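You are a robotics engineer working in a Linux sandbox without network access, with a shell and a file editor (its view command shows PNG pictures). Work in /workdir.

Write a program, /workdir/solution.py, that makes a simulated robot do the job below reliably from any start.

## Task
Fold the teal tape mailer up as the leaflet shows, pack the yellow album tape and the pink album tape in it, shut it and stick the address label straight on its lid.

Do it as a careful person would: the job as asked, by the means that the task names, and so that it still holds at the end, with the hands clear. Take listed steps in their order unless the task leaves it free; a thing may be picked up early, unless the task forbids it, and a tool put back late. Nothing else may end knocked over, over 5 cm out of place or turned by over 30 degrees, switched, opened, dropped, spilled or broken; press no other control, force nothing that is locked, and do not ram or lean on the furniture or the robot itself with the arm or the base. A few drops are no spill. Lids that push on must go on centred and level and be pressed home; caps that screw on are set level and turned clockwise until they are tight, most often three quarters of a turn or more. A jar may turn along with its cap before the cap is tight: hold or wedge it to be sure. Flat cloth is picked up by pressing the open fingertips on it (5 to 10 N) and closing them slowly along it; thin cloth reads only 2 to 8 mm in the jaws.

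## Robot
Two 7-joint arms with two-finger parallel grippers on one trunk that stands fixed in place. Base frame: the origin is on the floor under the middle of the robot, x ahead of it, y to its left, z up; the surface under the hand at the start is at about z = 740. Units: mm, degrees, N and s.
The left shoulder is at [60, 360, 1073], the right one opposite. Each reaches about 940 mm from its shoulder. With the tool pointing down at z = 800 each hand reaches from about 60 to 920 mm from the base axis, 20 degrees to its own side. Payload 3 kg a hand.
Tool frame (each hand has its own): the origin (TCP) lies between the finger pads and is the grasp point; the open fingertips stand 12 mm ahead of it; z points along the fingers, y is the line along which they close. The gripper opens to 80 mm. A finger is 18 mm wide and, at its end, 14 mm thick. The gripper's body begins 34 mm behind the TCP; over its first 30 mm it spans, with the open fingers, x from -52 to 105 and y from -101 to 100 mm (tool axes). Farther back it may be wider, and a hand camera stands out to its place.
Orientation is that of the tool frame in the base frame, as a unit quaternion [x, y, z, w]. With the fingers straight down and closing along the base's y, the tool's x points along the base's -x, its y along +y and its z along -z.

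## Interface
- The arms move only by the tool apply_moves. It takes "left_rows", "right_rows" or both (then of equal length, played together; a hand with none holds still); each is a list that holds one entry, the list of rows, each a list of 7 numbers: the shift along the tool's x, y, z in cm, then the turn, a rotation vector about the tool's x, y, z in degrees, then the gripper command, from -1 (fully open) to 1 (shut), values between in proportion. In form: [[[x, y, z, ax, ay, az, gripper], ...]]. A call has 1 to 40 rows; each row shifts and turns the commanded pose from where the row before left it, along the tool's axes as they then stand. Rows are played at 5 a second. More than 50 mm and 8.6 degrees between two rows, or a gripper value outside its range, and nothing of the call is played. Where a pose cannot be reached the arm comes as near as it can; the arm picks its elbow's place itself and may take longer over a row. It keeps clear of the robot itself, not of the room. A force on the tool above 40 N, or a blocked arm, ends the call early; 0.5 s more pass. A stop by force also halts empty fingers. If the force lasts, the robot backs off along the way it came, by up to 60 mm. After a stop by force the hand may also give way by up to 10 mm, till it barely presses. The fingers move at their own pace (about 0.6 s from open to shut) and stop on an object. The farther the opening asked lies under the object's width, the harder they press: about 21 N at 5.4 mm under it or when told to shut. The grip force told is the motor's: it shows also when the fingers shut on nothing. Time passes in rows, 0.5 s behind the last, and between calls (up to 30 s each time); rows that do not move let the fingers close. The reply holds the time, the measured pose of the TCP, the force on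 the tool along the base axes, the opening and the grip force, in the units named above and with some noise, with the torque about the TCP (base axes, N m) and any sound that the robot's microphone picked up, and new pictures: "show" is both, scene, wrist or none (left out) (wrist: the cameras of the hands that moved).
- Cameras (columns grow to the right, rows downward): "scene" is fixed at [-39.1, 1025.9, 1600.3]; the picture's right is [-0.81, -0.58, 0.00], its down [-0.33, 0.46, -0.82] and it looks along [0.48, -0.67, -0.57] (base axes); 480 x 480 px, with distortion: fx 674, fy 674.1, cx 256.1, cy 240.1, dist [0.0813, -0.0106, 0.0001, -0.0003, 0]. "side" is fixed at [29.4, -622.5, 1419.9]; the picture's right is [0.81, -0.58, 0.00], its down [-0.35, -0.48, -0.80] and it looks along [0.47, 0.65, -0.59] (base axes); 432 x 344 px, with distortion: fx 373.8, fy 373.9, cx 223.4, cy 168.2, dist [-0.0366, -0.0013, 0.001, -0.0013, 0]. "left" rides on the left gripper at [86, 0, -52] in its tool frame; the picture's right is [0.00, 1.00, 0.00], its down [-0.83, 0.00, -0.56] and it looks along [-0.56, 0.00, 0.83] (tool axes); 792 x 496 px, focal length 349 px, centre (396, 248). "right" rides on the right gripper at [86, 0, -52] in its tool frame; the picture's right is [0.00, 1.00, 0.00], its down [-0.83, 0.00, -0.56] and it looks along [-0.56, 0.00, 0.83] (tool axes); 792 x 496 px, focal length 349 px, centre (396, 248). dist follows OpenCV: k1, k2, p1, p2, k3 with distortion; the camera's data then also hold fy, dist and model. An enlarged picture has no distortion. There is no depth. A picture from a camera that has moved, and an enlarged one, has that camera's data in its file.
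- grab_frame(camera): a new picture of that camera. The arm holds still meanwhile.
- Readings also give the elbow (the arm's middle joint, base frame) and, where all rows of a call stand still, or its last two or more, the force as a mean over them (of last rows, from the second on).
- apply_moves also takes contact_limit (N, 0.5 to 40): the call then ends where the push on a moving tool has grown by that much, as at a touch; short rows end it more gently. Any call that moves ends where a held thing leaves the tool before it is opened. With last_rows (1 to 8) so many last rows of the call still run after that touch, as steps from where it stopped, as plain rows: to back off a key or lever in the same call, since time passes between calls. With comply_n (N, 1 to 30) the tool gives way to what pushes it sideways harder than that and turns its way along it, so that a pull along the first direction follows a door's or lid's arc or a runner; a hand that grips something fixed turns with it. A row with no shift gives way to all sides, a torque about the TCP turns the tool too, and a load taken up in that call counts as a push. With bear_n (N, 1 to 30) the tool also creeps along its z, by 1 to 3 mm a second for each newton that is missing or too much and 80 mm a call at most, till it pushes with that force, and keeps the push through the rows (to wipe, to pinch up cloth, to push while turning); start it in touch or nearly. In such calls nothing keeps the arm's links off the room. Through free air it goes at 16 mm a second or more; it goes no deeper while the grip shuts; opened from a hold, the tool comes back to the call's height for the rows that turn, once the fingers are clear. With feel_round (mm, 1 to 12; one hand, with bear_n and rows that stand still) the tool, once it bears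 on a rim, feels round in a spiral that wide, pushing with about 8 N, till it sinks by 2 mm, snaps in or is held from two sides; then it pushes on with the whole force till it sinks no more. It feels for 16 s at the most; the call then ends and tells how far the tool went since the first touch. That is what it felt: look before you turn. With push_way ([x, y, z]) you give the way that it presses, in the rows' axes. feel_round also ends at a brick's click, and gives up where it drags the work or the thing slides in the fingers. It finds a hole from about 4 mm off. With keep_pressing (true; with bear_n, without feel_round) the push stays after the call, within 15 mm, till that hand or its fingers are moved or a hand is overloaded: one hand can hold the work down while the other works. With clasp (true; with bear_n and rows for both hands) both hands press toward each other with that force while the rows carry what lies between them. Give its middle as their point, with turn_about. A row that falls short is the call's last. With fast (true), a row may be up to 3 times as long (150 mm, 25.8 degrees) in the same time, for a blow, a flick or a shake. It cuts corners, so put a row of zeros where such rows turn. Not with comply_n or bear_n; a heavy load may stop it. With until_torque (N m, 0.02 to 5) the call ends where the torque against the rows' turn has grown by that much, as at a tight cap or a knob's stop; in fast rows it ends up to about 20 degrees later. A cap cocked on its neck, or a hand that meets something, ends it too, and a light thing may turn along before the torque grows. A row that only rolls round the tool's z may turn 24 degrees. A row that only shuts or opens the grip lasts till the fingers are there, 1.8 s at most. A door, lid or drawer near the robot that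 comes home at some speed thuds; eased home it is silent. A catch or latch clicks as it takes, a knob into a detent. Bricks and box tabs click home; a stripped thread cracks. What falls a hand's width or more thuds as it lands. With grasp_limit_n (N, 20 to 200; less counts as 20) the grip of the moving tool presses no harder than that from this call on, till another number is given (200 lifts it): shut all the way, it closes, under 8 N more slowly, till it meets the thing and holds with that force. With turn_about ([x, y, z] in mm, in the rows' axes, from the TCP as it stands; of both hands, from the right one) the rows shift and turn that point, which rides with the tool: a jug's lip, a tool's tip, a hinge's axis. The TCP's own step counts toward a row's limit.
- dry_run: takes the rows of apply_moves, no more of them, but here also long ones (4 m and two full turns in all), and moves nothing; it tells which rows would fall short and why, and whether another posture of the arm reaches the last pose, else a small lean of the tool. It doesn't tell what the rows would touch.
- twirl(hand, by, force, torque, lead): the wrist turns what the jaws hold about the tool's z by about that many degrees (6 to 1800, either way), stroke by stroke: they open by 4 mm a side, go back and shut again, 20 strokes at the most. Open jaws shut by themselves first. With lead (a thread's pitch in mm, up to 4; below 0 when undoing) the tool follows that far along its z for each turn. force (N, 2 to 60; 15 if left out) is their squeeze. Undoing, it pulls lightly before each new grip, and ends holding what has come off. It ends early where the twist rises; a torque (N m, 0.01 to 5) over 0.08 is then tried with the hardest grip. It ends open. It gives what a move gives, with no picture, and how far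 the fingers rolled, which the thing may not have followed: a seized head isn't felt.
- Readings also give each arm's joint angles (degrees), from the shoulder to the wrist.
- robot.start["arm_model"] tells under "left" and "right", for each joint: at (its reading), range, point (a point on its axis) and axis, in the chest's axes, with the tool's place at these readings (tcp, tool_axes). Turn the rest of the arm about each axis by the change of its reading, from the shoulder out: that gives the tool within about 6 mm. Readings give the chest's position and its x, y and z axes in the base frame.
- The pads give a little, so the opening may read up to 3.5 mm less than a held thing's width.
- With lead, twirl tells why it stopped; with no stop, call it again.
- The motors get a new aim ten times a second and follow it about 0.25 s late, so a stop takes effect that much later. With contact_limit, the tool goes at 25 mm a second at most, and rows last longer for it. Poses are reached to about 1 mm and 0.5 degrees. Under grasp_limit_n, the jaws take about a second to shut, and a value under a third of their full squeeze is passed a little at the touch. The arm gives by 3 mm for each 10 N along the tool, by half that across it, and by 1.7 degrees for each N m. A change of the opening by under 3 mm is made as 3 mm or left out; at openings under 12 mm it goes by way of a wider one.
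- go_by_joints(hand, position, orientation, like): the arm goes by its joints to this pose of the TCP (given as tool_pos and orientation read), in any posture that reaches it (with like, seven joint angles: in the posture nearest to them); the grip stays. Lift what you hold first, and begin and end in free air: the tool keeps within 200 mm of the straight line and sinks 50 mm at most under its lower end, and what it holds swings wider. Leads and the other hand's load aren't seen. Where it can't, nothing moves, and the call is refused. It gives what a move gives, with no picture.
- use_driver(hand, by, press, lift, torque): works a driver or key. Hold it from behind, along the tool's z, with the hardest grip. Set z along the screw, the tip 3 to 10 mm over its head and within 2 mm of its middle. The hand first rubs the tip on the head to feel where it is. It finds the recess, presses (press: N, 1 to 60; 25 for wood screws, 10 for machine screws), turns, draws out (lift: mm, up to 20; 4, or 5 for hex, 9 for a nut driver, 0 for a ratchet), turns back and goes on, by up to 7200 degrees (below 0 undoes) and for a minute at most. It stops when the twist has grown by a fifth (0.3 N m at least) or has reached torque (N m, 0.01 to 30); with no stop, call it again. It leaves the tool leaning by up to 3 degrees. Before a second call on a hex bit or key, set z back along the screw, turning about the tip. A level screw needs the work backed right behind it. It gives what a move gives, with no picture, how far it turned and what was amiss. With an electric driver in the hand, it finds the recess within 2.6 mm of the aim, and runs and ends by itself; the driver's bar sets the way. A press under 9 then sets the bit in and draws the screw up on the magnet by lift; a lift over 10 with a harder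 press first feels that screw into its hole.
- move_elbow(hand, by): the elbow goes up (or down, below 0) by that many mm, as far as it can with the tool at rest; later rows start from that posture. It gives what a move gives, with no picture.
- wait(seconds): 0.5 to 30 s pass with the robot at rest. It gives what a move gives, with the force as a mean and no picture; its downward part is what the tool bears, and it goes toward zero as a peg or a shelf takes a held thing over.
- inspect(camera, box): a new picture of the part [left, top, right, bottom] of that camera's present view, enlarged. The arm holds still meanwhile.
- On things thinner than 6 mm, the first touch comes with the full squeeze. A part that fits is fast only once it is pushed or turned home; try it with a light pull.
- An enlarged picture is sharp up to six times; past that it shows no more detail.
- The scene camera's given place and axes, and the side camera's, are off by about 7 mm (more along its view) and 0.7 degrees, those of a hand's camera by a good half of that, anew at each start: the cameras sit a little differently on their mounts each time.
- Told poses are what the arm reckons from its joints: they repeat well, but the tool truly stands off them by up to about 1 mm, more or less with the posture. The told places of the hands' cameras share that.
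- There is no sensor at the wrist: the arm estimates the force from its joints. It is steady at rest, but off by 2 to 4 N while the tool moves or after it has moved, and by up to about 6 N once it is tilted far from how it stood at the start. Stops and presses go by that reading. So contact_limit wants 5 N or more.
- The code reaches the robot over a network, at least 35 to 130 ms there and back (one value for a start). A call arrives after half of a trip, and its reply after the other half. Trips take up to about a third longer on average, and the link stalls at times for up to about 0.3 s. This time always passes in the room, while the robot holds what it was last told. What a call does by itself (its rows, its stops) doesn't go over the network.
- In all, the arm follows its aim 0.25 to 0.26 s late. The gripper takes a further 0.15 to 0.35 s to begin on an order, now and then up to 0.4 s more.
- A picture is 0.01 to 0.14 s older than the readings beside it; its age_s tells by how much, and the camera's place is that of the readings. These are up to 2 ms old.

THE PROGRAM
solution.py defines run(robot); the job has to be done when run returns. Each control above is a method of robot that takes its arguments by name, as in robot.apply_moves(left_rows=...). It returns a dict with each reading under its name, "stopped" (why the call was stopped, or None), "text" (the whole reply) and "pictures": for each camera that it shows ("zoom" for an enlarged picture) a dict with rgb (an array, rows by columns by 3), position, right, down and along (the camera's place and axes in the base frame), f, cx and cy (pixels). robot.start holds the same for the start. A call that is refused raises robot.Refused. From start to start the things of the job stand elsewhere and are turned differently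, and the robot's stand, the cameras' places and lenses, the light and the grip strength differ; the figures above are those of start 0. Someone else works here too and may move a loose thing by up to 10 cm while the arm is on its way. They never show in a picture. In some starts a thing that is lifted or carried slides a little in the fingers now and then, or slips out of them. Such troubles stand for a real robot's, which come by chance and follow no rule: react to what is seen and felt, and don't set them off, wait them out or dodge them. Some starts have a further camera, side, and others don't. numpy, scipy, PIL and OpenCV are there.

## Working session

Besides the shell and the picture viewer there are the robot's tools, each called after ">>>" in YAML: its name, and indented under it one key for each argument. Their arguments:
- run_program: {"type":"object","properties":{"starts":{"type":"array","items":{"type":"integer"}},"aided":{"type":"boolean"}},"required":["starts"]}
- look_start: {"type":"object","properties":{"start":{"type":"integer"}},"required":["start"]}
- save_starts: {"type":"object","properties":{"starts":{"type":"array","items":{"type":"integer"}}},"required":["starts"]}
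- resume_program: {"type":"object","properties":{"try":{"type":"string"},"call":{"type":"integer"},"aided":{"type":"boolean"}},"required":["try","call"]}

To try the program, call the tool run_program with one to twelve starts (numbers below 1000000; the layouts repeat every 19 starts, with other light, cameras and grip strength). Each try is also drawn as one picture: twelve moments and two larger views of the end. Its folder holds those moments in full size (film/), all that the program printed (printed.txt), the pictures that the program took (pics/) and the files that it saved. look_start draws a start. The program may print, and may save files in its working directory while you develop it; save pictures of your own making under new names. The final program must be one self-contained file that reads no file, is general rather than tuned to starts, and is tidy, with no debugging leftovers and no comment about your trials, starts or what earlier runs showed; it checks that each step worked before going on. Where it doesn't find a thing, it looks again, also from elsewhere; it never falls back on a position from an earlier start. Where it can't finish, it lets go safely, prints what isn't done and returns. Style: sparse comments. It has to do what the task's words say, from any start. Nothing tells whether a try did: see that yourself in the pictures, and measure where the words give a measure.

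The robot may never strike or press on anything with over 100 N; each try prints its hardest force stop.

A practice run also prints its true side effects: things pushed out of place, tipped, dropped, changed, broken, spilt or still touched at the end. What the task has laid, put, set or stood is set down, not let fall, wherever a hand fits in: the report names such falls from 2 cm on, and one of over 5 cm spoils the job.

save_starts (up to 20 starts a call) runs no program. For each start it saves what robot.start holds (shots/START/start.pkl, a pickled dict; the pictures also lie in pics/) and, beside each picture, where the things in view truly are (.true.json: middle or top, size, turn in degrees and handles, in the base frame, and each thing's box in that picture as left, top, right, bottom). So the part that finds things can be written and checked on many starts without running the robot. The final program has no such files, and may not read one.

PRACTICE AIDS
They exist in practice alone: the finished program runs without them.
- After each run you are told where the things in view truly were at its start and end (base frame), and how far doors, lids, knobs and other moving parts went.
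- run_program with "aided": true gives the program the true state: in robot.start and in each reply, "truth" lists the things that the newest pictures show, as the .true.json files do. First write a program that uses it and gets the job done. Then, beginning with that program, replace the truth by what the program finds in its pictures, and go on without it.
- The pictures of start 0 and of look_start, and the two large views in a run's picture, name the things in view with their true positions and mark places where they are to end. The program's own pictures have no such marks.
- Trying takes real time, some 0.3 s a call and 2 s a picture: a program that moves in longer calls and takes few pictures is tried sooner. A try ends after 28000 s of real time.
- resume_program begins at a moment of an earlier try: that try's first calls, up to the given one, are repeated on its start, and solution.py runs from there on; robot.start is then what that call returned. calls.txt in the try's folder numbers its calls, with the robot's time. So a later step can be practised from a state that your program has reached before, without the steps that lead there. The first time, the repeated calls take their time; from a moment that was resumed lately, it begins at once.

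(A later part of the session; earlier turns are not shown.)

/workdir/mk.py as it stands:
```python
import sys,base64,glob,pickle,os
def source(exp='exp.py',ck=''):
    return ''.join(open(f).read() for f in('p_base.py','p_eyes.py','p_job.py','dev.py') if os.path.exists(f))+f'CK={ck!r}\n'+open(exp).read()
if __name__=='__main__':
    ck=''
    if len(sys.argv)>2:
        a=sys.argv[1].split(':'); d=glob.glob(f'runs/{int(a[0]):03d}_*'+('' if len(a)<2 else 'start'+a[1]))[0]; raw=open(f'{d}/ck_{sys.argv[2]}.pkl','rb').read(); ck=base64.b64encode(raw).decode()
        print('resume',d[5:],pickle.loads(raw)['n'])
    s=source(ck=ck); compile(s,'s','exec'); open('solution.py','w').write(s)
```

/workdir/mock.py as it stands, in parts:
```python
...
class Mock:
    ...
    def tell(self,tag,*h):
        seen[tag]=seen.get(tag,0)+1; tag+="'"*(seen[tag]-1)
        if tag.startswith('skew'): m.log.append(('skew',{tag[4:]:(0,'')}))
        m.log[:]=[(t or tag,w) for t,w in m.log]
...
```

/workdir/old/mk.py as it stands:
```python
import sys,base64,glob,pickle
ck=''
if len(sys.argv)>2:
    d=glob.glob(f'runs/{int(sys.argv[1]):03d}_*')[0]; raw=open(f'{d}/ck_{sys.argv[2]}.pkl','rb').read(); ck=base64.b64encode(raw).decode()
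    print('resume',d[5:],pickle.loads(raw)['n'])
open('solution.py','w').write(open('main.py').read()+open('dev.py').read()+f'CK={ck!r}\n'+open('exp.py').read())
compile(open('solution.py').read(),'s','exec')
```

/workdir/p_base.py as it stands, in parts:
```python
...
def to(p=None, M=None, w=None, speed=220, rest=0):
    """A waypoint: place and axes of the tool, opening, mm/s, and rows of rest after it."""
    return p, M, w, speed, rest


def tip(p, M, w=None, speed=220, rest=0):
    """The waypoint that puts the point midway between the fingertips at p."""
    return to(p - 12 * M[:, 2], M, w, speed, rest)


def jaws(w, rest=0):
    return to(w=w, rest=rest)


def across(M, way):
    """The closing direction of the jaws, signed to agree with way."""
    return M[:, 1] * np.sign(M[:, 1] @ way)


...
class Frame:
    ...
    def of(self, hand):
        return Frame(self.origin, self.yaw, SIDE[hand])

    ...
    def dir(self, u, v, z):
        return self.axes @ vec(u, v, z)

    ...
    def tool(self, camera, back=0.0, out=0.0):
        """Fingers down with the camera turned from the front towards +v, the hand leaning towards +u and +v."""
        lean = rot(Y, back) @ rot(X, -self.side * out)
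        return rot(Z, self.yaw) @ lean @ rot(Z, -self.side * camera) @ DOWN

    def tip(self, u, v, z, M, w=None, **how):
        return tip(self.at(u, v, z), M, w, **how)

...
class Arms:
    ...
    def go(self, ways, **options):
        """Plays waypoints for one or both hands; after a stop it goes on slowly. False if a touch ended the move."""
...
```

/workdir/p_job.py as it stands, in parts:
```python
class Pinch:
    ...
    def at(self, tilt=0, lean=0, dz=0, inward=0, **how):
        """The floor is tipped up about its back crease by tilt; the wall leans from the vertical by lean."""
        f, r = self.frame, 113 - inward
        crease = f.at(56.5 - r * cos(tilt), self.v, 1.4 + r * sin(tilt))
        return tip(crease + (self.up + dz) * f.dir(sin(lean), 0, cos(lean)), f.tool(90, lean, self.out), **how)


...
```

```bash
cd /workdir; echo == 15; cat runs/075_start15/trace.txt | sed -n '/raised #/,$p' | cut -c1-170
```

```text
== 15
[ck raised #41]
u97 #42 t138 R(42,-31,201.2) F(3,-1,0) w0.0 L(-60,69,23.6) F(-1,0,-1) w3.1 box(-0,-2,2) y0 t0 bw=92 fw=81 lbe=73 lid=7
lean7 #43 t141 L(-54,69,26.3) F(-4,1,4) w3.1 box(1,-2,3) y-1 t2 bw=91 fw=92 lbe=73 lid=10 llw=-8 tuck=6
square #44 t143 L(-53,69,27.1) F(-2,-2,8) w3.1 box(2,-2,4) y0 t2 fw=92 lbe=73
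r90 #45 t147 R(-1,-124,107.7) F(1,-2,2) w36.0 box(2,-2,4) y0 t2 fw=92 lbe=73 rbe=89 rfe=89 riw=3 row=87 rwt=4
hooked #46 t153 R(-1,-78,31.6) F(0,1,3) w27.5 box(3,-2,3) y0 t2 fw=91 lbe=75 riw=85 row=90 rwt=69
[ck hookedright #46]
sq #47 t156 R(-2,-85,20.4) F(-1,-2,4) w9.2 box(2,0,2) y1 t0 bw=82 lbe=73 riw=112 rwt=68
ease #48 t157 R(-1,-87,20.8) F(-1,2,3) w14.6 box(2,-1,2) y1 t0 bw=82 lbe=73 riw=110 rwt=67
rel #49 t160 R(0,-88,19.0) F(-4,3,26) w14.6 box(2,-1,2) y1 t0 bw=83 lbe=73 riw=100 rwt=80 heard: click, click
[ck first #50]
take #51 t167 R(-59,-57,40.2) F(4,-1,2) w3.1 L(-57,69,23.3) F(-2,-1,0) w3.1 box(-1,-2,2) y-1 t1 lbe=73 riw=97 rwt=82
handed #52 t171 R(-60,-57,40.1) F(-0,-3,6) w3.1 box(-1,-2,3) y0 t2 bw=88 lbe=73 riw=97 rwt=82
slid #53 t173 R(-60,-56,40.3) F(1,-1,0) w3.1 box(-1,-1,3) y0 t2 bw=88 lbe=73 riw=97 rwt=82
fe #54 t177 L(-30,63,40.0) F(1,0,-0) w0.0 box(-1,-1,3) y0 t2 bw=88 lbe=73 lfe=150 riw=97 rwt=82
fef #56 t182 L(0,111,89.7) F(-0,1,-0) w0.0 box(-1,-1,3) y0 t1 lbe=73 lfe=86 riw=97 rwt=82
tilt #57 t184 L(-59,198,97.2) F(1,1,0) w0.0 R(-10,-57,104.7) F(1,-2,2) w3.1 box(16,-1,41) y0 t34 bw=88 lfe=86 riw=97 rwt=82
l100 #58 t189 L(51,81,133.1) F(-1,6,0) w0.0 box(17,-1,40) y-2 t37 fw=86 lbe=90 lfe=90 liw=10 low=90 lwt=19 riw=97 rwt=82
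flat #61 t196 L(-30,206,160.1) F(1,0,0) w0.0 R(-59,-56,40.1) F(2,0,10) w3.1 box(-1,1,3) y0 t1 bw=87 fw=89 lwt=7 riw=97 rwt=82
[ck raised2 #62]
r90 #63 t200 L(0,124,110.2) F(1,1,0) w35.7 box(-1,0,2) y0 t0 liw=3 low=83 lwt=9 riw=97 rwt=82
hooked #64 t206 L(0,77,33.7) F(-1,-3,2) w27.2 box(-1,0,1) y0 t0 liw=51 low=90 lwt=99 riw=97 rwt=82
[ck hookedleft #64]
sq #65 t209 L(0,80,31.4) F(0,-7,24) w19.7 box(-2,-1,1) y0 t0 liw=62 lwt=98 riw=97 rwt=82
sq #66 t213 L(0,84,33.0) F(1,-5,3) w16.7 box(-1,2,2) y0 t0 liw=82 lwt=84 riw=97 rwt=82
sq #67 t217 L(0,84,34.2) F(1,-1,3) w11.9 box(-2,0,1) y0 t0 liw=103 lwt=71 riw=97 rwt=82
sq #68 t221 L(0,85,34.0) F(0,-0,-0) w9.5 box(-2,0,1) y0 t0 liw=104 lwt=76 riw=97 rwt=82
ease #69 t223 L(0,88,23.0) F(-0,-3,1) w15.0 box(-1,0,1) y0 t0 liw=99 lwt=82 riw=97 rwt=82 heard: click, click
rel #70 t226 L(0,88,18.1) F(-2,-2,14) w14.6 box(-2,0,1) y0 t0 liw=92 lwt=88 riw=97 rwt=82
slid #73 t232 R(-58,-57,40.0) F(0,-1,1) w3.1 box(-1,-1,3) y0 t1 bw=89 liw=91 riw=97 rwt=82
tray #74 t236 box(-1,-1,1) y0 t0 lwt=88 rwt=82
[ck tray #74]
tape #75 t243 R(44,-401,62.2) F(-0,0,1) w16.7 box(-1,-1,1) y0 t0 lwt=88
in #77 t251 R(10,-1,53.2) F(0,-1,1) w16.7 box(2,-1,3) y0 t1 lwt=88 riw=97 rwt=82 ~Y(22,-2,38)y89t54
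out #78 t254 R(-45,-41,169.6) F(0,-0,2) w25.8 box(3,-1,1) y0 t0 lwt=88 riw=97 rwt=82 ~Y(0,-2,11)y89t0
tape #79 t262 R(-6,-450,61.9) F(-0,-1,1) w16.7 box(3,-1,1) y0 t0 lwt=88 ~Y(0,-2,11)y89t0
in #81 t271 R(-5,-1,66.1) F(-0,-1,1) w16.7 box(3,-1,1) y0 t0 lwt=88 riw=97 rwt=82 ~P(9,-2,53)y89t46 ~Y(0,-2,11)y89t0
out #82 t275 R(-44,-41,169.5) F(-1,-1,1) w25.8 box(3,-1,1) y0 t0 lwt=88 riw=97 rwt=82 ~P(16,-3,28)y89t0 ~Y(0,-2,11)y89t0
[ck packed #82]
steady #84 t282 L(-34,85,40.3) F(-0,1,3) w9.5 box(2,0,2) y0 t0 liw=92 lwt=88 riw=97 ~P(15,-3,29)y90t0 ~Y(-1,-2,12)y89t0
wing #85 t287 R(55,-59,124.2) F(2,-3,2) w50.7 box(3,1,2) y1 t0 lid=-2 liw=92 lwt=88 rlw=124 rwt=82 ~P(17,-1,29)y90t0 ~Y(1,-1,12)y90t0
wsq #86 t290 R(55,-59,124.7) F(2,-3,1) w8.5 box(2,1,2) y0 t0 liw=92 lwt=88 rlw=166 rwt=82 ~P(16,-1,29)y90t0 ~Y(0,-1,12)y90t0
woff #88 t297 R(0,-152,218.5) F(1,-1,2) w19.7 box(2,0,2) y0 t0 liw=92 lwt=88 rlw=96 ~P(15,-1,29)y90t0 ~Y(0,-1,12)y90t0
steady #90 t306 R(-35,-85,38.8) F(-1,-2,3) w9.5 box(2,-1,2) y0 t0 lwt=88 riw=98 rlw=96 rwt=82 ~P(15,-2,29)y90t0 ~Y(-1,-2,12)y89t0
wing #91 t312 L(54,58,125.6) F(-1,2,-1) w49.6 box(3,-2,2) y-1 t0 lid=-3 llw=123 lwt=88 riw=98 rwt=82 ~P(16,-3,29)y89t0 ~Y(0,-3,12)y89t0
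wsq #92 t315 L(55,59,126.1) F(1,2,-1) w9.2 box(2,-1,2) y0 t0 llw=163 lwt=88 riw=98 rlw=96 rwt=82 ~P(15,-3,29)y89t0 ~Y(-1,-2,12)y89t0
woff #94 t322 L(0,151,220.2) F(1,0,1) w19.7 box(2,0,2) y0 t0 llw=95 riw=98 rlw=96 rwt=82 ~P(15,-2,29)y90t0 ~Y(-1,-2,12)y89t0
[ck wings #94]
tuck #95 t327 L(57,31,189.6) F(1,1,1) w3.1 box(1,-1,2) y0 t0 llw=95 riw=99 rlw=96 rwt=82 ~P(14,-2,29)y90t0 ~Y(-1,-2,12)y89t0
bent #96 t333 L(51,30,185.9) F(1,-0,-0) w79.6 box(1,0,2) y0 t1 fw=88 lid=2 llw=95 riw=99 rlw=96 rwt=82 tuck=26 ~P(14,-2,29)y90t1 ~Y(-1,-2,12)y89t1
palm #97 t337 L(19,30,131.3) F(-1,-0,3) w79.6 box(1,0,2) y0 t1 fw=88 lid=3 llw=95 lwt=88 riw=99 rlw=96 rwt=82 tuck=84 ~P(14,-2,29)y90t1 ~Y(-1,-2,12)y89t1
creased #99 t341 L(18,31,234.4) F(-0,0,0) w79.6 box(1,-1,2) y0 t1 fw=88 lid=2 llw=95 riw=99 rlw=96 rwt=82 tuck=46 ~P(14,-2,29)y90t1 ~Y(-1,-2,12)y89t1
[ck tuck #100]
lean #101 t349 R(-0,-90,61.8) F(-5,-8,31) w79.6 box(1,0,1) y0 t0 fw=89 lid=2 llw=95 riw=98 rlw=96 rwt=81 tuck=46 ~P(14,-2,28)y90t0 ~Y(-1,-2,11)y89t0
c48 #102 t355 L(-26,28,114.9) F(-4,3,4) w79.6 box(1,0,1) y0 t0 lid=51 llw=95 lwt=88 riw=98 rlw=96 rwt=81 tuck=98 ~P(14,-2,28)y90t0 ~Y(-1,-2,11)y89t0
c68 #103 t356 L(-35,29,84.4) F(-2,3,3) w79.9 box(1,0,1) y0 t0 lid=68 llw=95 lwt=88 riw=98 rlw=96 rwt=81 tuck=103 ~P(14,-2,28)y90t0 ~Y(-1,-2,11)y89t0
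shut #104 t359 L(-53,28,62.8) F(-2,2,15) w79.2 box(2,0,1) y0 t0 lid=92 lwt=88 riw=98 rlw=96 rwt=81 tuck=88 ~P(14,-2,28)y90t0 ~Y(-1,-1,11)y89t0
closed #106 t367 box(2,0,1) y0 t0 liw=91 lwt=88 riw=99 rwt=81 ~P(14,-1,28)y90t0 ~Y(-1,-1,11)y89t0
[ck closed #106]
skew-35 #106 t367 box(2,0,1) y0 t0 lwt=88 riw=99 rwt=81 ~P(14,-1,28)y90t0 ~Y(-1,-1,11)y89t0
lab #107 t371 L(-100,326,72.7) F(-2,-1,-0) w79.6 box(2,0,1) y0 t0 llw=95 lwt=88 riw=99 rwt=81 ~P(14,-1,28)y90t0 ~Y(-1,-1,11)y89t0
labup #108 t374 L(-115,320,89.5) F(-0,-1,-1) w12.2 box(2,0,1) y0 t0 llw=95 lwt=88 riw=99 rwt=81 ~P(14,-1,28)y90t0 ~Y(-1,-1,11)y89t0
labpinch #109 t376 L(-119,319,88.0) F(-0,1,-1) w0.3 box(2,0,1) y0 t0 llw=95 lwt=88 riw=99 rwt=81 ~P(14,-1,28)y90t0 ~Y(-1,-1,11)y89t0
peeled #110 t378 L(-104,325,185.7) F(-0,-1,-2) w0.3 box(2,0,1) y0 t0 lwt=88 riw=99 rlw=96 rwt=81 ~P(14,-1,28)y90t0 ~Y(-1,-1,11)y89t0
[ck label #110]
laid #112 t386 L(-25,-18,73.6) F(2,1,3) w0.3 box(1,0,1) y0 t0 lid=92 llw=95 riw=99 rlw=96 rwt=81 tuck=88 ~A(1,-19,76)y-90t5 ~P(13,-1,28)y90t0 ~Y(-2,-1,11)y89t0
[ck laid #112]
labhold #113 t388 L(-25,-18,71.7) F(-0,2,11) w0.3 box(1,0,1) y0 t0 lid=92 llw=95 riw=99 rlw=96 rwt=81 tuck=88 ~A(1,-19,75)y-90t1 ~P(13,-1,28)y90t0 ~Y(-2,-1,11)y89t0
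away #114 t392 L(-60,-18,91.0) F(0,0,-2) w20.4 box(-18,-1,1) y-4 t0 lid=91 lwt=88 riw=99 rlw=96 rwt=81 tuck=88 ~A(-22,-21,73)y-93t13 ~P(-4,-2,28)y87t0 ~Y(-19,-1,11)y86t0
stuck #116 t404 L(0,-18,161.4) F(-1,1,-0) w0.0 box(-18,-1,1) y-4 t0 lid=92 llw=95 lwt=88 riw=99 rlw=96 rwt=81 tuck=88 ~A(-23,-21,62)y-93t2 ~P(-4,-2,28)y87t0 ~Y(-19,-2,11)
end #117 t406 box(-18,-1,1) y-4 t0 lwt=88 riw=99 rwt=81 ~A(-23,-21,62)y-93t2 ~P(-4,-2,28)y87t0 ~Y(-19,-2,11)y86t0
```

```bash
cd /workdir && for s in 0 7 5; do echo == $s; grep '!' runs/075_start$s/trace.txt; sed -n '/ck first/,$p' runs/075_start$s/trace.txt | cut -c1-170; done
```

```text
== 0
  ! 12 stopped in row 12 (right hand): the force on the tool changed by as much as was asked; the
  ! 62 left hand short row 9 (row 9: joint 3 at its end (1 is at the shoulder); short by 8.0 mm and 1.0 degrees)
[ck first #55]
take #56 t171 R(-58,-57,40.4) F(2,-2,1) w2.9 L(-57,69,23.0) F(-2,1,2) w2.9 box(0,0,3) y0 t1 lbe=74 riw=97 rwt=83
handed #57 t174 R(-58,-56,39.5) F(-0,-0,0) w2.9 box(1,1,3) y0 t2 bw=88 lbe=74 riw=97 rwt=83
fe #58 t178 L(-30,63,39.2) F(1,1,2) w0.0 box(0,1,3) y0 t2 bw=88 lbe=74 lfe=153 riw=97 rwt=83
fef #60 t183 L(0,110,89.7) F(-0,0,-0) w0.0 box(1,1,3) y0 t2 lbe=74 lfe=87 riw=97 rwt=83
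tilt #61 t186 L(-60,197,96.6) F(-0,-0,2) w0.0 R(-10,-56,105.5) F(-1,0,-3) w2.9 box(17,1,42) y0 t34 bw=88 lfe=87 riw=97 rwt=83
  ! 62 left hand short row 9 (row 9: joint 3 at its end (1 is at the shoulder); short by 8.0 mm and 1.0 degrees)
fail #62 t189 L(-11,196,80.4) F(-1,-1,1) w0.0 R(-8,-57,105.1) F(0,-2,-1) w2.9 box(19,-1,41) y-1 t34 bw=88 lfe=87 liw=4 low=12 lwt=5 riw=97 rwt=83
== 7
  ! 12 stopped in row 12 (left hand): the force on the tool changed by as much as was asked; the 
  ! 59 right hand short row 7 (row 7: joint 1, 3 at its end (1 is at the shoulder); short by 6.0 mm and 1.0 degrees)
[ck first #52]
take #53 t164 L(-58,56,40.8) F(2,1,0) w2.9 R(-57,-69,23.5) F(-4,-2,-0) w2.9 box(0,0,3) y0 t1 liw=98 lwt=81 rbe=74
handed #54 t168 L(-59,56,39.6) F(-0,-0,1) w2.9 box(-1,0,3) y0 t1 bw=88 liw=98 lwt=81 rbe=74
fe #55 t172 R(-30,-62,39.4) F(-0,-2,-0) w0.0 box(-1,0,3) y0 t1 bw=88 liw=98 lwt=81 rbe=74 rfe=152
fef #57 t176 R(1,-110,90.3) F(-1,0,0) w0.0 box(0,0,3) y0 t1 liw=98 lwt=81 rbe=74 rfe=87
tilt #58 t180 R(-59,-197,97.2) F(-1,1,-1) w0.0 L(-9,56,105.3) F(-1,0,1) w2.9 box(17,0,41) y0 t34 bw=88 liw=98 lwt=81 rfe=87
  ! 59 right hand short row 7 (row 7: joint 1, 3 at its end (1 is at the shoulder); short by 6.0 mm and 1.0 degrees)
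fail #59 t182 L(-9,56,104.8) F(0,-0,0) w2.9 R(-22,-200,67.8) F(-2,-1,-1) w0.0 box(18,0,41) y0 t34 bw=88 liw=98 lwt=81 rfe=87 riw=2 row=7 rwt=3
== 5
  ! 12 stopped in row 12 (right hand): the force on the tool changed by as much as was asked; the
[ck first #49]
take #50 t158 R(-58,-56,40.5) F(2,1,-1) w3.0 L(-57,69,23.2) F(-2,1,-2) w3.0 box(0,0,2) y0 t1 lbe=74 riw=95 rwt=84
handed #51 t162 R(-58,-56,40.3) F(-1,1,3) w3.0 box(0,0,3) y0 t2 lbe=74 riw=95 rwt=84
fe #52 t165 L(-30,63,39.5) F(0,2,-0) w0.0 box(0,0,3) y0 t2 bw=88 lbe=74 lfe=153 riw=95 rwt=84
fef #54 t170 L(-0,110,89.3) F(0,0,0) w0.0 box(0,0,3) y0 t2 lbe=74 lfe=87 riw=95 rwt=84
tilt #55 t175 L(-59,199,97.4) F(-0,-0,-0) w0.0 R(-8,-56,105.1) F(-1,1,-1) w3.0 box(17,0,41) y0 t34 bw=88 lfe=87 riw=95 rwt=84
l100 #56 t180 L(50,82,133.3) F(-1,5,-0) w0.0 box(17,0,39) y-1 t37 fw=86 lbe=90 lfe=90 liw=11 low=90 lwt=22 riw=95 rwt=84
flat #59 t187 L(-31,205,159.9) F(-1,0,-0) w0.0 R(-58,-56,40.6) F(0,-0,4) w3.0 box(0,1,2) y0 t1 bw=87 fw=88 lwt=9 riw=95 rlw=3 rwt=84
[ck raised2 #60]
r90 #61 t192 L(-1,123,109.5) F(-1,2,-0) w35.7 box(0,1,2) y0 t1 fw=89 liw=3 low=83 lwt=11 riw=95 rwt=84
hooked #62 t197 L(-0,77,33.7) F(0,-1,3) w27.3 box(0,0,1) y0 t0 liw=48 low=90 lwt=99 riw=95 rwt=84
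[ck hookedleft #62]
sq #63 t200 L(-0,81,29.6) F(-5,-5,23) w20.1 box(0,1,1) y0 t0 liw=63 lwt=98 riw=95 rwt=84
sq #64 t204 L(0,83,31.1) F(-1,-4,4) w16.5 box(0,1,1) y1 t0 liw=84 lwt=83 riw=95 rwt=84
sq #65 t208 L(-0,85,32.4) F(2,0,4) w9.9 box(0,0,1) y1 t0 liw=110 lwt=69 riw=95 rwt=84
ease #66 t210 L(-0,84,24.2) F(0,-7,9) w15.9 box(0,2,1) y1 t0 liw=95 lwt=76 riw=95 rwt=84
rel #67 t212 L(-0,85,19.4) F(-3,-12,18) w17.1 box(0,2,1) y1 t0 liw=96 lwt=75 riw=95 rwt=84
sq #68 t215 L(-1,85,21.3) F(2,3,-2) w9.3 box(-1,0,2) y1 t0 liw=109 lwt=71 riw=95 rwt=84
ease #69 t216 L(0,87,21.6) F(-0,0,-0) w14.4 box(0,1,2) y1 t0 liw=109 lwt=69 riw=95 rwt=84
rel #70 t219 L(0,88,20.2) F(-4,-1,20) w15.3 box(0,1,1) y1 t0 liw=110 lwt=69 riw=95 rwt=84
sq #71 t221 L(0,85,21.6) F(1,5,-1) w9.3 box(0,0,2) y1 t0 liw=110 lwt=70 riw=95 rwt=84
ease #72 t222 L(-0,87,21.7) F(0,0,-0) w14.4 box(0,0,1) y1 t0 liw=110 lwt=69 riw=95 rwt=84
rel #73 t225 L(0,88,19.9) F(-5,-0,20) w15.3 box(0,1,1) y1 t0 liw=110 lwt=69 riw=95 rwt=84
fail #74 t227 L(0,85,21.8) F(1,5,-1) w9.3 R(-56,-57,40.2) F(-1,1,2) w3.0 box(0,0,1) y0 t0 liw=110 lwt=71 riw=95 rwt=84
```

```bash
cd /workdir && for s in 0 7 5; do echo == $s; sed -n '/ck raised #/,/ck first/p' runs/075_start$s/trace.txt | grep -v '^\[' | sed -n '4,$p' | cut -c1-150; done; cat jl.py; python3 jl.py 075:0 40 62
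```

```text
== 0
r90 #44 t139 R(1,-123,108.3) F(0,-1,-0) w35.8 box(4,1,7) y1 t3 fw=92 lbe=81 low=2 rbe=89 rfe=89 riw=3 rlw=3 row=84 rwt=4
hooked #45 t144 R(-0,-78,32.4) F(-1,1,0) w27.9 box(3,0,4) y1 t3 bw=91 fw=91 lbe=80 riw=77 rlw=3 row=88 rwt=78
sq #46 t147 R(-0,-84,22.6) F(-2,-1,3) w9.2 box(3,1,2) y1 t0 bw=86 lbe=74 riw=110 row=90 rwt=70
ease #47 t149 R(0,-87,21.1) F(-1,4,-0) w15.1 box(2,0,2) y1 t0 bw=82 lbe=74 riw=108 rwt=70
rel #48 t151 R(-0,-88,20.0) F(-3,1,20) w15.5 box(1,-1,2) y1 t0 bw=82 lbe=74 riw=109 rwt=69
sq #49 t153 R(0,-84,20.7) F(-0,-2,0) w9.2 box(1,0,2) y0 t1 bw=82 lbe=74 riw=111 rwt=69
ease #50 t155 R(0,-88,20.8) F(-0,2,-1) w14.7 box(1,-1,2) y0 t1 bw=82 lbe=74 riw=111 rwt=68
rel #51 t157 R(0,-88,19.4) F(-3,1,16) w14.8 box(1,0,2) y0 t0 bw=83 lbe=74 riw=102 rwt=79
sq #52 t159 R(0,-85,20.3) F(0,-0,-3) w9.4 box(0,0,2) y0 t0 bw=88 lbe=74 riw=102 rwt=78 heard: click, click
ease #53 t161 R(0,-88,20.9) F(-1,1,-2) w14.8 box(0,0,2) y0 t0 bw=88 lbe=74 riw=103 rwt=77
rel #54 t163 R(1,-88,19.2) F(-2,1,15) w15.1 box(0,0,2) y0 t0 bw=88 lbe=74 riw=101 rwt=79
== 7
r90 #44 t138 L(1,123,108.1) F(-1,2,0) w35.9 box(4,-2,6) y-1 t3 fw=92 lbe=89 lfe=89 liw=3 llw=6 low=84 lwt=4 rbe=82 rfe=-2 row=2
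hooked #45 t144 L(-0,78,32.6) F(-1,0,2) w27.0 box(3,-1,4) y-1 t2 bw=91 fw=91 liw=86 llw=6 low=89 lwt=71 rbe=82
sq #46 t146 L(-1,85,20.8) F(-2,2,2) w9.1 box(1,0,2) y0 t0 bw=82 liw=112 lwt=68 rbe=74
ease #47 t148 L(-1,88,21.4) F(-1,-0,1) w14.4 box(0,0,2) y0 t1 bw=82 liw=113 lwt=67 rbe=74
rel #48 t150 L(-0,88,19.6) F(-5,-1,18) w14.6 box(0,0,2) y0 t0 bw=83 liw=105 lwt=75 rbe=74
sq #49 t152 L(0,84,20.9) F(1,2,1) w9.2 box(0,0,2) y0 t1 bw=83 liw=105 lwt=75 rbe=74
ease #50 t154 L(-0,88,21.2) F(-1,-0,0) w14.6 box(0,0,2) y0 t1 bw=83 liw=107 lwt=73 rbe=74
rel #51 t156 L(-1,88,19.2) F(-4,-0,16) w14.6 box(0,0,2) y0 t0 bw=87 liw=100 lwt=80 rbe=74 heard: click, click
== 5
r90 #44 t138 R(2,-123,108.2) F(-0,-1,-1) w36.3 box(4,1,6) y1 t2 fw=92 lbe=82 low=2 rbe=89 rfe=89 riw=3 rlw=3 row=85 rwt=4
hooked #45 t144 R(1,-77,32.0) F(-1,2,1) w25.2 box(4,1,3) y1 t2 fw=91 lbe=81 riw=84 rlw=3 row=89 rwt=73
sq #46 t146 R(-0,-84,20.6) F(-2,1,1) w9.3 box(2,1,2) y1 t0 lbe=74 riw=112 rwt=68
ease #47 t148 R(1,-87,20.9) F(-2,3,-0) w14.4 box(1,0,2) y1 t0 lbe=74 riw=111 rlw=3 rwt=69
rel #48 t150 R(1,-87,19.5) F(-2,1,18) w14.7 box(1,0,2) y1 t0 bw=83 lbe=74 riw=101 rwt=80 heard: click, click
import sys,pickle,numpy as np,glob,re
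d=glob.glob('runs/'+sys.argv[1].replace(':','_start'))[0];L=pickle.load(open(d+'/log.pkl','rb'))
T={int(m[2]):m[1] for m in re.finditer(r'^(\S+) #(\d+)',open(d+'/trace.txt').read(),re.M)}
off=0 if min(T)<5 else max(T)-len(L)
for i,(k,kw,o) in enumerate(L):
    n=i+1+off
    if int(sys.argv[2])<=n<=int(sys.argv[3]):
        print(n,T.get(n,''),*[h[0].upper()+str([round(a) for a in o[h+'_joint angles']]).replace(' ','')+'ez%.0f'%o[h+'_elbow'][2] for h in('left','right') if h+'_rows' in kw or kw.get('hand')==h])
40 flat L[-56,76,64,148,-118,44,8]ez1115
41 u97 L[-56,76,65,148,-116,44,7]ez1116 R[-39,60,90,122,-64,74,79]ez1232
42 lean7 L[-56,78,66,144,-94,44,-6]ez1109
43 square R[-78,72,91,149,-75,66,68]ez1174
44 r90 R[-61,71,83,143,-81,61,79]ez1165
45 hooked R[-42,72,73,133,-87,65,88]ez1148
46 sq L[-56,76,65,145,-102,43,0]ez1115 R[-42,72,71,133,-89,64,88]ez1146
47 ease R[-42,72,71,133,-88,64,88]ez1148
48 rel R[-41,71,71,133,-88,65,88]ez1152
49 sq R[-42,72,71,133,-88,65,87]ez1144
50 ease R[-42,72,71,133,-88,65,88]ez1147
51 rel R[-41,71,71,133,-88,66,88]ez1151
52 sq R[-42,72,71,133,-89,64,88]ez1146
53 ease R[-42,72,71,133,-88,65,88]ez1146
54 rel R[-41,71,71,133,-89,66,88]ez1150
55  R[-46,69,81,135,-80,69,86]ez1175
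56 take R[-55,80,67,145,-107,44,3]ez1096
57 handed L[-73,68,82,152,-80,47,74]ez1183 R[-55,80,67,145,-108,44,3]ez1096
58 fe L[-53,72,68,142,-95,42,87]ez1142
59 
60 fef L[-64,69,76,145,-83,45,75]ez1168
61 tilt L[-92,5,107,165,-65,9,53]ez1390 R[-51,82,78,128,-50,62,-23]ez1100
62 fail L[-146,-7,165,163,-18,-4,12]ez1377
```

```bash
cd /workdir && cat lay.py | head -40; grep -n "def roll" -A22 old/s4.py | tail -30
```

```text
import json,glob,numpy as np,cv2
def things(s):
    T={}
    for f in glob.glob(f'shots/{s}/pics/*.true.json'):
        for t in json.load(open(f))['things']: T[t['name']]=t
    return T
half=[(-117.5,0),(-117.5,85.5),(-115.5,113),(-100,137),(-60,137),(-58,88),(-58,150),(-51,216),(51,216),(58,150),(58,88),(60,137),(100,137),(115.5,113),(117,80),(140,115),(165,129),(203,129),(221,78),(227,73),(275,73),(282.5,60),(282.5,0)]
OUT=np.array(half+[(u,-v) for u,v in half[::-1]])
def R2(a): a=np.radians(a); return np.array([[np.cos(a),-np.sin(a)],[np.sin(a),np.cos(a)]])
if __name__=='__main__':
    names=set()
    W,H=400,300;sc=0.3
    M=np.full((H*5,W*4,3),255,np.uint8)
    for s in range(19):
        T=things(s); names|=set(T)
        im=np.full((H,W,3),255,np.uint8)
        px=lambda P:np.array([[W/2-y*sc,H-(x-100)*sc] for x,y in P],np.int32)
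        b=T['teal tape mailer']
        cv2.fillPoly(im,[px(OUT@R2(b['yaw']+90).T+b['centre'][:2])],(130,130,0))
        for n,t in T.items():
            if 'size' in t and 'centre' in t and 'teal' not in n:
                a,c=t['size'][:2]
                if t['tilt']==90: c=t['size'][2]
                P=np.array([[-a,-c],[a,-c],[a,c],[-a,c]])/2@R2(t['yaw']).T+t['centre'][:2]
                cv2.polylines(im,[px(P)],True,(0,0,200) if 'label' in n else (0,0,0))
        k=[n for n in T if 'leaflet' in n and 'mailer' not in n]
        if k:
            xe=T[k[0]]['centre'][0]-411; cv2.polylines(im,[px([(xe,-660),(xe,660)])],False,(200,0,0))
        cv2.polylines(im,[px([(100,0),(130,0)])],False,(200,0,0))
        cv2.putText(im,f"{s} box {b['centre'][:2]} {b['yaw']+90}",(3,14),0,0.45,(0,0,0)); cv2.rectangle(im,(0,0),(W-1,H-1),(150,150,150))
        M[s//4*H:s//4*H+H,s%4*W:s%4*W+W]=im
    cv2.imwrite('v/lay.png',M); print(names)
21:def roll(j,A,u=0):
22-    B=OTHER[A]; a=j.box.of(A); M=a.tool(0)
23-    def inner(v,z,w,out,**k):
24-        M=a.tool(0,0,out); return tip(a.at(u,v,z)+(w/2+7)*across(M,a.dir(0,1,0)),M,w,**k)
25-    j.go({A:[inner(205,100,0,10),inner(195,68,0,10),inner(160,88,0,10,speed=100),inner(125,108,0,5,speed=80),inner(97,114,30,0,speed=60),inner(71,110,54,0,speed=60)]}); j.tell('r90',A)
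26-    for v,z,w,o in ((51,92,54,0),(37,68,54,0),(33,47,52,0),(41,33,44,0),(52,26,33,0)):
27-        j.go({A:[inner(v,z,w,o,speed=50)]}); j.tell(f'v{v}',A)
28-    j.go({A:[tip(a.at(u,83,26),M,18,speed=20)]}); j.tell('sq18',A)
29-    j.go({A:[tip(a.at(u,85,29),M,0,speed=8,rest=2)]}); j.tell('sq',A)
30-    if j.arms.width(A)>12: return
31-    j.go({B:[hold(j,B,0,-1,dz=-1,speed=10)]})
32-    j.go({A:[grip(14),tip(a.at(u,85,21),M,speed=30),to(w=0,rest=3),tip(a.at(u,85,15),M,speed=10,rest=3)]}); j.tell('press',A)
33-    j.go({A:[grip(20),tip(a.at(u,85,10),M,speed=10,rest=4)]}); j.tell('home',A)
34-    j.go({A:[tip(a.at(u,85,90),M,speed=80)]}); j.tell('up',A)
```

```bash
cd /workdir && python3 jl.py 075:15 1 120 | awk '/ez1[234]/' | cut -c1-110 | head -70; python3 jl.py 075:5 54 62
```

```text
1 survey L[20,-18,-1,138,6,80,17]ez1399 R[2,-19,16,137,11,81,13]ez1397
8 hop R[-31,45,66,158,-106,50,46]ez1274
9 scoop R[-10,-10,57,163,-86,20,47]ez1392
10 pinch R[-10,0,59,162,-96,28,57]ez1389
11  R[-29,20,60,157,-57,21,1]ez1355
12 stood R[-23,23,52,156,-63,21,6]ez1344
13  L[-48,65,88,132,-72,72,44]ez1203 R[-24,23,54,156,-62,21,5]ez1346
14 slid R[-31,18,53,162,-65,16,-5]ez1358
16 T100 R[-73,40,95,156,-91,45,4]ez1318
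18 T138 R[-46,60,74,116,-47,76,-36]ez1213
20 turned R[-4,10,31,165,-42,8,-22]ez1371
27 handed L[-34,76,67,144,-122,49,30]ez1117 R[-18,-20,45,170,69,35,-35]ez1390
29 be R[-18,24,33,142,98,19,-140]ez1332
30 be1 R[-16,19,34,150,114,21,-151]ez1349
31 be140 R[-27,28,46,154,14,-9,-2]ez1325
33 bef R[-60,17,74,159,16,12,-3]ez1368
34 fe R[-34,26,51,160,2,-1,12]ez1335
36 fef R[-63,20,74,160,2,12,7]ez1362
37 tilt L[-40,83,79,126,-65,57,-10]ez1097 R[-123,16,121,170,-45,18,18]ez1389
38 l100 R[-114,-7,137,146,56,26,-53]ez1380
40  R[-140,21,142,165,-15,33,7]ez1391
42 u97 L[-34,74,66,137,-114,44,20]ez1125 R[-98,4,127,141,-5,42,33]ez1392
44 square R[-112,24,110,160,-24,31,21]ez1373
45 r90 R[-107,0,127,158,26,21,-4]ez1389
46 hooked R[-106,-24,142,148,51,20,-11]ez1336
47 sq L[-35,76,66,135,-102,41,12]ez1115 R[-108,-26,144,148,54,19,-14]ez1329
48 ease R[-107,-26,143,148,53,19,-13]ez1328
49 rel R[-105,-27,142,148,52,18,-11]ez1325
50  R[-86,-14,117,153,33,24,1]ez1370
51 take R[-99,-17,136,155,102,30,-149]ez1357
52 handed L[-51,68,80,143,-83,46,89]ez1180 R[-99,-17,135,155,102,30,-150]ez1357
53 slid R[-95,-11,138,162,113,25,-156]ez1371
57 tilt L[-54,53,89,160,-91,58,85]ez1263 R[-106,-13,126,147,52,64,-103]ez1370
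58 l100 L[-42,63,80,139,-96,45,76]ez1204
60  L[-66,58,98,156,-68,59,77]ez1251
61 flat R[-96,-11,138,162,110,26,-154]ez1371
62  R[-96,-11,138,161,108,26,-152]ez1371
63 r90 L[-44,57,80,143,-76,49,93]ez1233
64 hooked L[-22,60,67,130,-79,54,99]ez1201
65 sq L[-22,60,67,131,-80,53,99]ez1201 R[-96,-11,138,161,106,27,-150]ez1371
66 sq L[-23,60,67,132,-80,53,99]ez1203
67 sq L[-23,60,67,132,-79,54,99]ez1203
68 sq L[-23,60,68,132,-79,54,99]ez1202
71  L[-28,56,76,134,-72,58,96]ez1231
73 slid R[-90,-15,140,156,111,26,-145]ez1362
74 tray R[-42,-51,43,164,50,72,-75]ez1318
75 tape R[-66,10,45,160,-27,15,-129]ez1375
76  R[-58,-25,51,166,34,36,-173]ez1381
78 out R[-17,-50,80,160,63,41,-82]ez1288
79 tape R[-64,4,37,167,-11,11,-151]ez1384
80  R[-59,-22,41,166,26,34,-177]ez1390
81 in R[36,14,16,149,-108,37,63]ez1361
82 out R[49,-16,-3,164,-28,24,-19]ez1400
83  R[29,-45,-33,169,-10,51,-29]ez1344
84 steady L[-74,-28,127,155,-36,-6,94]ez1329
85 wing R[74,16,-56,150,100,68,-154]ez1364
86 wsq R[74,16,-56,150,100,68,-154]ez1364
88 woff R[44,-31,-23,166,4,37,-60]ez1383
89  L[-75,35,112,159,-54,46,82]ez1349
90 steady R[-73,-30,119,167,-29,-19,82]ez1326
94 woff L[-76,58,106,155,-58,53,-5]ez1261
95 tuck L[-34,43,84,127,-52,60,-10]ez1297
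96 bent L[-33,42,83,128,-50,58,-10]ez1303
97 palm L[-28,42,76,133,-57,52,-3]ez1294
99 creased L[-41,40,95,131,-46,63,-8]ez1320
100  R[-10,-38,54,170,46,40,1]ez1351
101 lean R[12,11,14,156,100,37,-160]ez1369
102 c48 L[-6,16,58,144,-63,30,68]ez1365
103 c68 L[10,20,49,144,-96,44,102]ez1352
104 shut L[-11,34,59,140,-52,36,38]ez1310
54 fef L[-73,68,77,151,-83,46,71]ez1173
55 tilt L[-34,-11,76,172,60,2,-43]ez1387 R[-45,82,77,127,-51,59,-18]ez1096
56 l100 L[-69,-22,103,147,84,28,-66]ez1360
57 
58  L[-45,-40,69,161,59,52,-35]ez1333
59 flat R[-41,68,64,142,-104,33,13]ez1159
60  R[-41,68,64,142,-102,32,12]ez1158
61 r90 L[-63,-28,96,152,67,40,-23]ez1347
62 hooked L[-75,-43,119,142,73,39,-16]ez1277
```

```bash
cd /workdir && cat > e_lock.py <<'E'
def experiment(j):
    hand='left'; f=j.box.of(hand)
    def inner(v, z, w, out=10, **how):
        M = f.tool(0, 0, out)
        return tip(f.at(0, v, z) + (w / 2 + 7) * across(M, f.dir(0, 1, 0)), M, w, **how)
    def astride(v, z, out=0, w=None, speed=10, rest=0):
        return f.tip(0, v, z, f.tool(0, 0, out), w, speed=speed, rest=rest)
    def st(tag,*way,**o):
        j.go({hand:list(way),**o}); j.tell(tag,hand)
    st('r90',inner(200, 110, 0, 0), inner(192, 76, 0, 0), inner(169, 88, 0, 5, speed=80), inner(150, 101, 14, speed=60),
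                        inner(132, 109, 25, speed=60), inner(114, 113, 36, speed=50, rest=1), inner(98, 114, 36, speed=40))
    for c in ((86,112,36),(70,106,36),(52,96,40),(40,82,46),(34,66,48,6),(40,52,46,4),(48,44,38,2),(56,38,29,0),(64,34,20,0)):
        st(str(c[:2]),inner(*c,speed=35))
    st('low',astride(83,28,w=16,speed=20))
    st('sq',astride(84,25),jaws(0,rest=4),right=[to(rest=3), j.pinch.at(dz=-1, speed=10)])
    st('ease',jaws(14,rest=1),astride(93,25,-2,rest=2))
    for z in (21,17,13): st(f'z{z}',astride(93,z,-2,rest=1))
    st('up',astride(86,20,w=20),astride(85,90,speed=80))
E
cp e_lock.py exp.py; python3 mk.py 75:15 raised2
```

```text
resume 075_start15 62
```

>>> resume_program:
  try: "075_start15"
  call: 62
  aided: true

```text
start 15: the program ran to its end; ended at 224 s after 17 calls; force stops 0; side effects: tape mailer front is still touched; tape mailer left inner is still touched; picture: runs/076_start15/film.png
truly, at the start (base frame, mm): teal tape mailer middle [386.0, -57.0, 741.0], turned -97.0 degrees; yellow album tape middle [417.0, -445.0, 783.0], turned 135.0 degrees; teal tape mailer inside top [390.0, -57.0, 743.0], turned -97.0 degrees; pink album tape middle [367.0, -494.0, 783.0], turned 135.0 degrees; address label middle [274.0, 281.0, 815.0], turned -69.0 degrees; pickup leaflet middle [626.0, -470.0, 873.0], turned 90.0 degrees; teal tape mailer left lid wing middle [570.0, 21.0, 741.0], turned to 0.0 degrees (shut 90.0, open 0.0); teal tape mailer left back ear middle [485.0, 42.0, 741.0], turned to 0.0 degrees (shut 90.0, open 0.0); teal tape mailer lid middle [558.0, -78.0, 741.0], turned to -0.0 degrees (shut 90.0, open 0.0); power tube middle [435.0, -607.0, 794.0], turned -90.0 degrees;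 mailer leaflet middle [595.0, 274.0, 873.0], turned -88.0 degrees; teal tape mailer tuck flap middle [639.0, -88.0, 741.0], turned to -0.0 degrees (shut 90.0, open 0.0); teal tape mailer back wall middle [473.0, -67.0, 741.0], turned to -0.0 degrees (shut 90.0, open 0.0); blue pole magnet middle [765.0, 28.0, 759.0], turned 90.0 degrees; blue pole magnet middle [765.0, 55.0, 759.0], turned 90.0 degrees; red pole magnet middle [765.0, 1.0, 759.0], turned 90.0 degrees
truly, at the end (base frame, mm): teal tape mailer middle [371.0, -96.0, 748.0], turned -90.0 degrees; yellow album tape middle [417.0, -445.0, 783.0], turned 135.0 degrees; teal tape mailer inside top [375.0, -96.0, 750.0], turned -90.0 degrees; pink album tape middle [367.0, -494.0, 783.0], turned 135.0 degrees; address label middle [274.0, 281.0, 815.0], turned -69.0 degrees; teal tape mailer left inner wall middle [372.0, -16.0, 823.0], turned to 41.6 degrees (shut 90.0, open 0.0); teal tape mailer right front ear middle [339.0, -183.0, 771.0], turned to 89.5 degrees (shut 90.0, open 0.0); teal tape mailer left wall top middle [372.0, 16.0, 813.0], turned to 60.1 degrees (shut 90.0, open 0.0); teal tape mailer right inner wall middle [370.0, -180.0, 774.0], turned to 97.1 degrees (shut 90.0, open 0.0); teal tape mailer right wall top middle [370.0, -186.0, 803.0], turned to 82.2 degrees (shut 90.0, open 0.0); teal tape mailer left outer wall middle [372.0, 5.0, 783.0], turned to 60.5 degrees (shut 90.0, open 0.0); teal tape mailer front wall middle [315.0, -98.0, 778.0], turned to 90.3 degrees (shut 90.0, open 0.0); teal tape mailer right outer wall middle [370.0, -187.0, 772.0], turned to 89.6 degrees (shut 90.0, open 0.0); teal tape mailer left back ear middle [404.0, -13.0, 785.0], turned to 86.2 degrees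 (shut 90.0, open 0.0); teal tape mailer left front ear middle [340.0, -13.0, 784.0], turned to 87.6 degrees (shut 90.0, open 0.0); teal tape mailer left lid wing middle [433.0, -7.0, 872.0], turned to -0.8 degrees (shut 90.0, open 0.0)
truly, parts that move: teal tape mailer left lid wing turns from 90 (shut) to 0 (open) degrees: 0 at the start, -8.1 to 1.4 on the way, -0.8 at the end; teal tape mailer left back ear turns from 90 (shut) to 0 (open) degrees: 0 at the start, 0 to 131.2 on the way, 86.2 at the end; teal tape mailer lid turns from 90 (shut) to 0 (open) degrees: -0 at the start, -2.4 to 9.5 on the way, 0.1 at the end; teal tape mailer tuck flap turns from 90 (shut) to 0 (open) degrees: -0 at the start, -0 to 6.1 on the way, 6.1 at the end; teal tape mailer back wall turns from 90 (shut) to 0 (open) degrees: -0 at the start, -0 to 136.9 on the way, 87.2 at the end; teal tape mailer right wall top turns from 90 (shut) to 0 (open) degrees: 0 at the start, 0 to 82.2 on the way, 82.2 at the end; teal tape mailer right inner wall turns from 90 (shut) to 0 (open) degrees: 0 at the start, 0 to 111.8 on the way, 97.1 at the end; teal tape mailer right outer wall turns from 90 (shut) to 0 (open) degrees: -0 at the start, -1.6 to 97.6 on the way, 89.6 at the end
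```

```bash
cd /workdir; cut -c1-140 runs/076*/trace.txt
```

```text
r90 #63 t200 L(1,124,109.3) F(0,1,0) w35.7 box(-1,0,2) y0 t0 liw=3 low=83 lwt=10 riw=97 rwt=82
(86, 112) #64 t201 L(1,111,108.2) F(-1,2,1) w35.7 box(-1,-1,2) y0 t0 liw=3 low=89 lwt=10 riw=97 rwt=82
(70, 106) #65 t203 L(1,96,101.6) F(1,1,1) w35.7 box(-1,-1,2) y0 t0 liw=11 lwt=19 riw=97 rwt=82
(52, 96) #66 t204 L(1,79,91.5) F(0,3,-1) w39.1 box(-1,-1,2) y0 t0 liw=12 lwt=40 riw=97 rwt=82
(40, 82) #67 t205 L(0,71,77.4) F(0,0,1) w45.9 box(-1,-1,1) y0 t0 liw=12 lwt=58 riw=97 rwt=82
(34, 66) #68 t206 L(0,65,63.8) F(-1,2,3) w48.6 box(-1,-1,1) y0 t0 liw=11 lwt=77 riw=97 rwt=82
(40, 52) #69 t207 L(1,70,50.7) F(-0,-2,2) w46.2 box(-1,-1,1) y0 t0 liw=14 low=87 lwt=96 riw=97 rwt=82
(48, 44) #70 t209 L(0,74,44.7) F(1,-3,1) w38.8 box(-1,0,1) y0 t0 liw=26 low=88 lwt=98 riw=97 rwt=82
(56, 38) #71 t210 L(0,78,39.0) F(-1,-3,3) w29.2 box(-2,0,1) y0 t0 liw=44 low=89 lwt=98 riw=97 rwt=82
(64, 34) #72 t211 L(0,81,34.9) F(-0,-4,2) w21.1 box(-2,1,1) y0 t0 liw=60 lwt=98 riw=97 rwt=82
low #73 t212 L(1,82,33.8) F(-1,-3,14) w19.4 box(-2,1,1) y0 t0 liw=63 lwt=98 riw=97 rwt=82
sq #74 t215 L(0,81,32.6) F(-1,-5,19) w19.0 box(-2,1,1) y0 t0 liw=64 lwt=97 riw=97 rwt=82
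ease #75 t218 L(-0,86,32.8) F(0,-17,16) w19.0 box(-2,5,1) y1 t0 liw=70 lwt=93 riw=97 rwt=82
z21 #76 t219 L(-0,86,32.8) F(0,-16,24) w19.0 box(-2,5,1) y1 t0 liw=70 lwt=93 riw=97 rwt=82
z17 #77 t220 L(-0,86,29.7) F(-1,-13,29) w20.1 box(-2,5,1) y1 t0 liw=70 lwt=93 riw=97 rwt=82
z13 #78 t222 L(0,85,26.5) F(-1,-15,32) w20.7 box(-2,5,1) y1 t0 liw=71 lwt=92 riw=97 rwt=82
up #79 t224 L(1,86,90.1) F(-0,1,-0) w19.7 box(0,4,8) y0 t4 lbe=86 lfe=88 liw=42 low=60 lwt=60 riw=97 rwt=82
```

```bash
cd /workdir && cat > e_lock.py <<'E'
def experiment(j):
    hand='left'; f=j.box.of(hand)
    def inner(v, z, w, out=10, **how):
        M = f.tool(0, 0, out)
        return tip(f.at(0, v, z) + (w / 2 + 7) * across(M, f.dir(0, 1, 0)), M, w, **how)
    def astride(v, z, out=0, w=None, speed=10, rest=0):
        return f.tip(0, v, z, f.tool(0, 0, out), w, speed=speed, rest=rest)
    def st(tag,*way,**o):
        j.go({hand:list(way),**o}); j.tell(tag,hand)
    st('r90',inner(200, 110, 0, 0), inner(192, 76, 0, 0), inner(169, 88, 0, 5, speed=80), inner(150, 101, 14, speed=60),
                        inner(132, 109, 25, speed=60), inner(114, 113, 36, speed=50, rest=1), inner(98, 114, 36, speed=40))
    st('hook',*[inner(*c, speed=35, rest=1) for c in ((86, 108, 36), (77, 96, 36), (63, 85, 36), (52, 68, 36, 8), (47, 47, 39, 4), (50, 36, 36, 0))])
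    j.mark('hook')
    st('low',inner(52,23,36,-6,speed=25,rest=1))
    st('sq',astride(79,24,-6,w=0,speed=25,rest=2))
    st('o0',astride(82,24,-3),astride(83,24,0,rest=1))
    st('o5',astride(83,24,3),astride(84,24,6,rest=1))
    st('o0',astride(85,24,0,rest=2),right=[to(rest=3), j.pinch.at(dz=-1, speed=10)])
    j.mark('sq')
    st('ease',jaws(14,rest=1),astride(93,24,-2,rest=2))
    for z in (21,17,13): st(f'z{z}',astride(93,z,-2,rest=1))
    st('up',astride(86,20,w=20),astride(85,90,speed=80))
E
cp e_lock.py exp.py; python3 mk.py 75:15 raised2
```

```text
resume 075_start15 62
```

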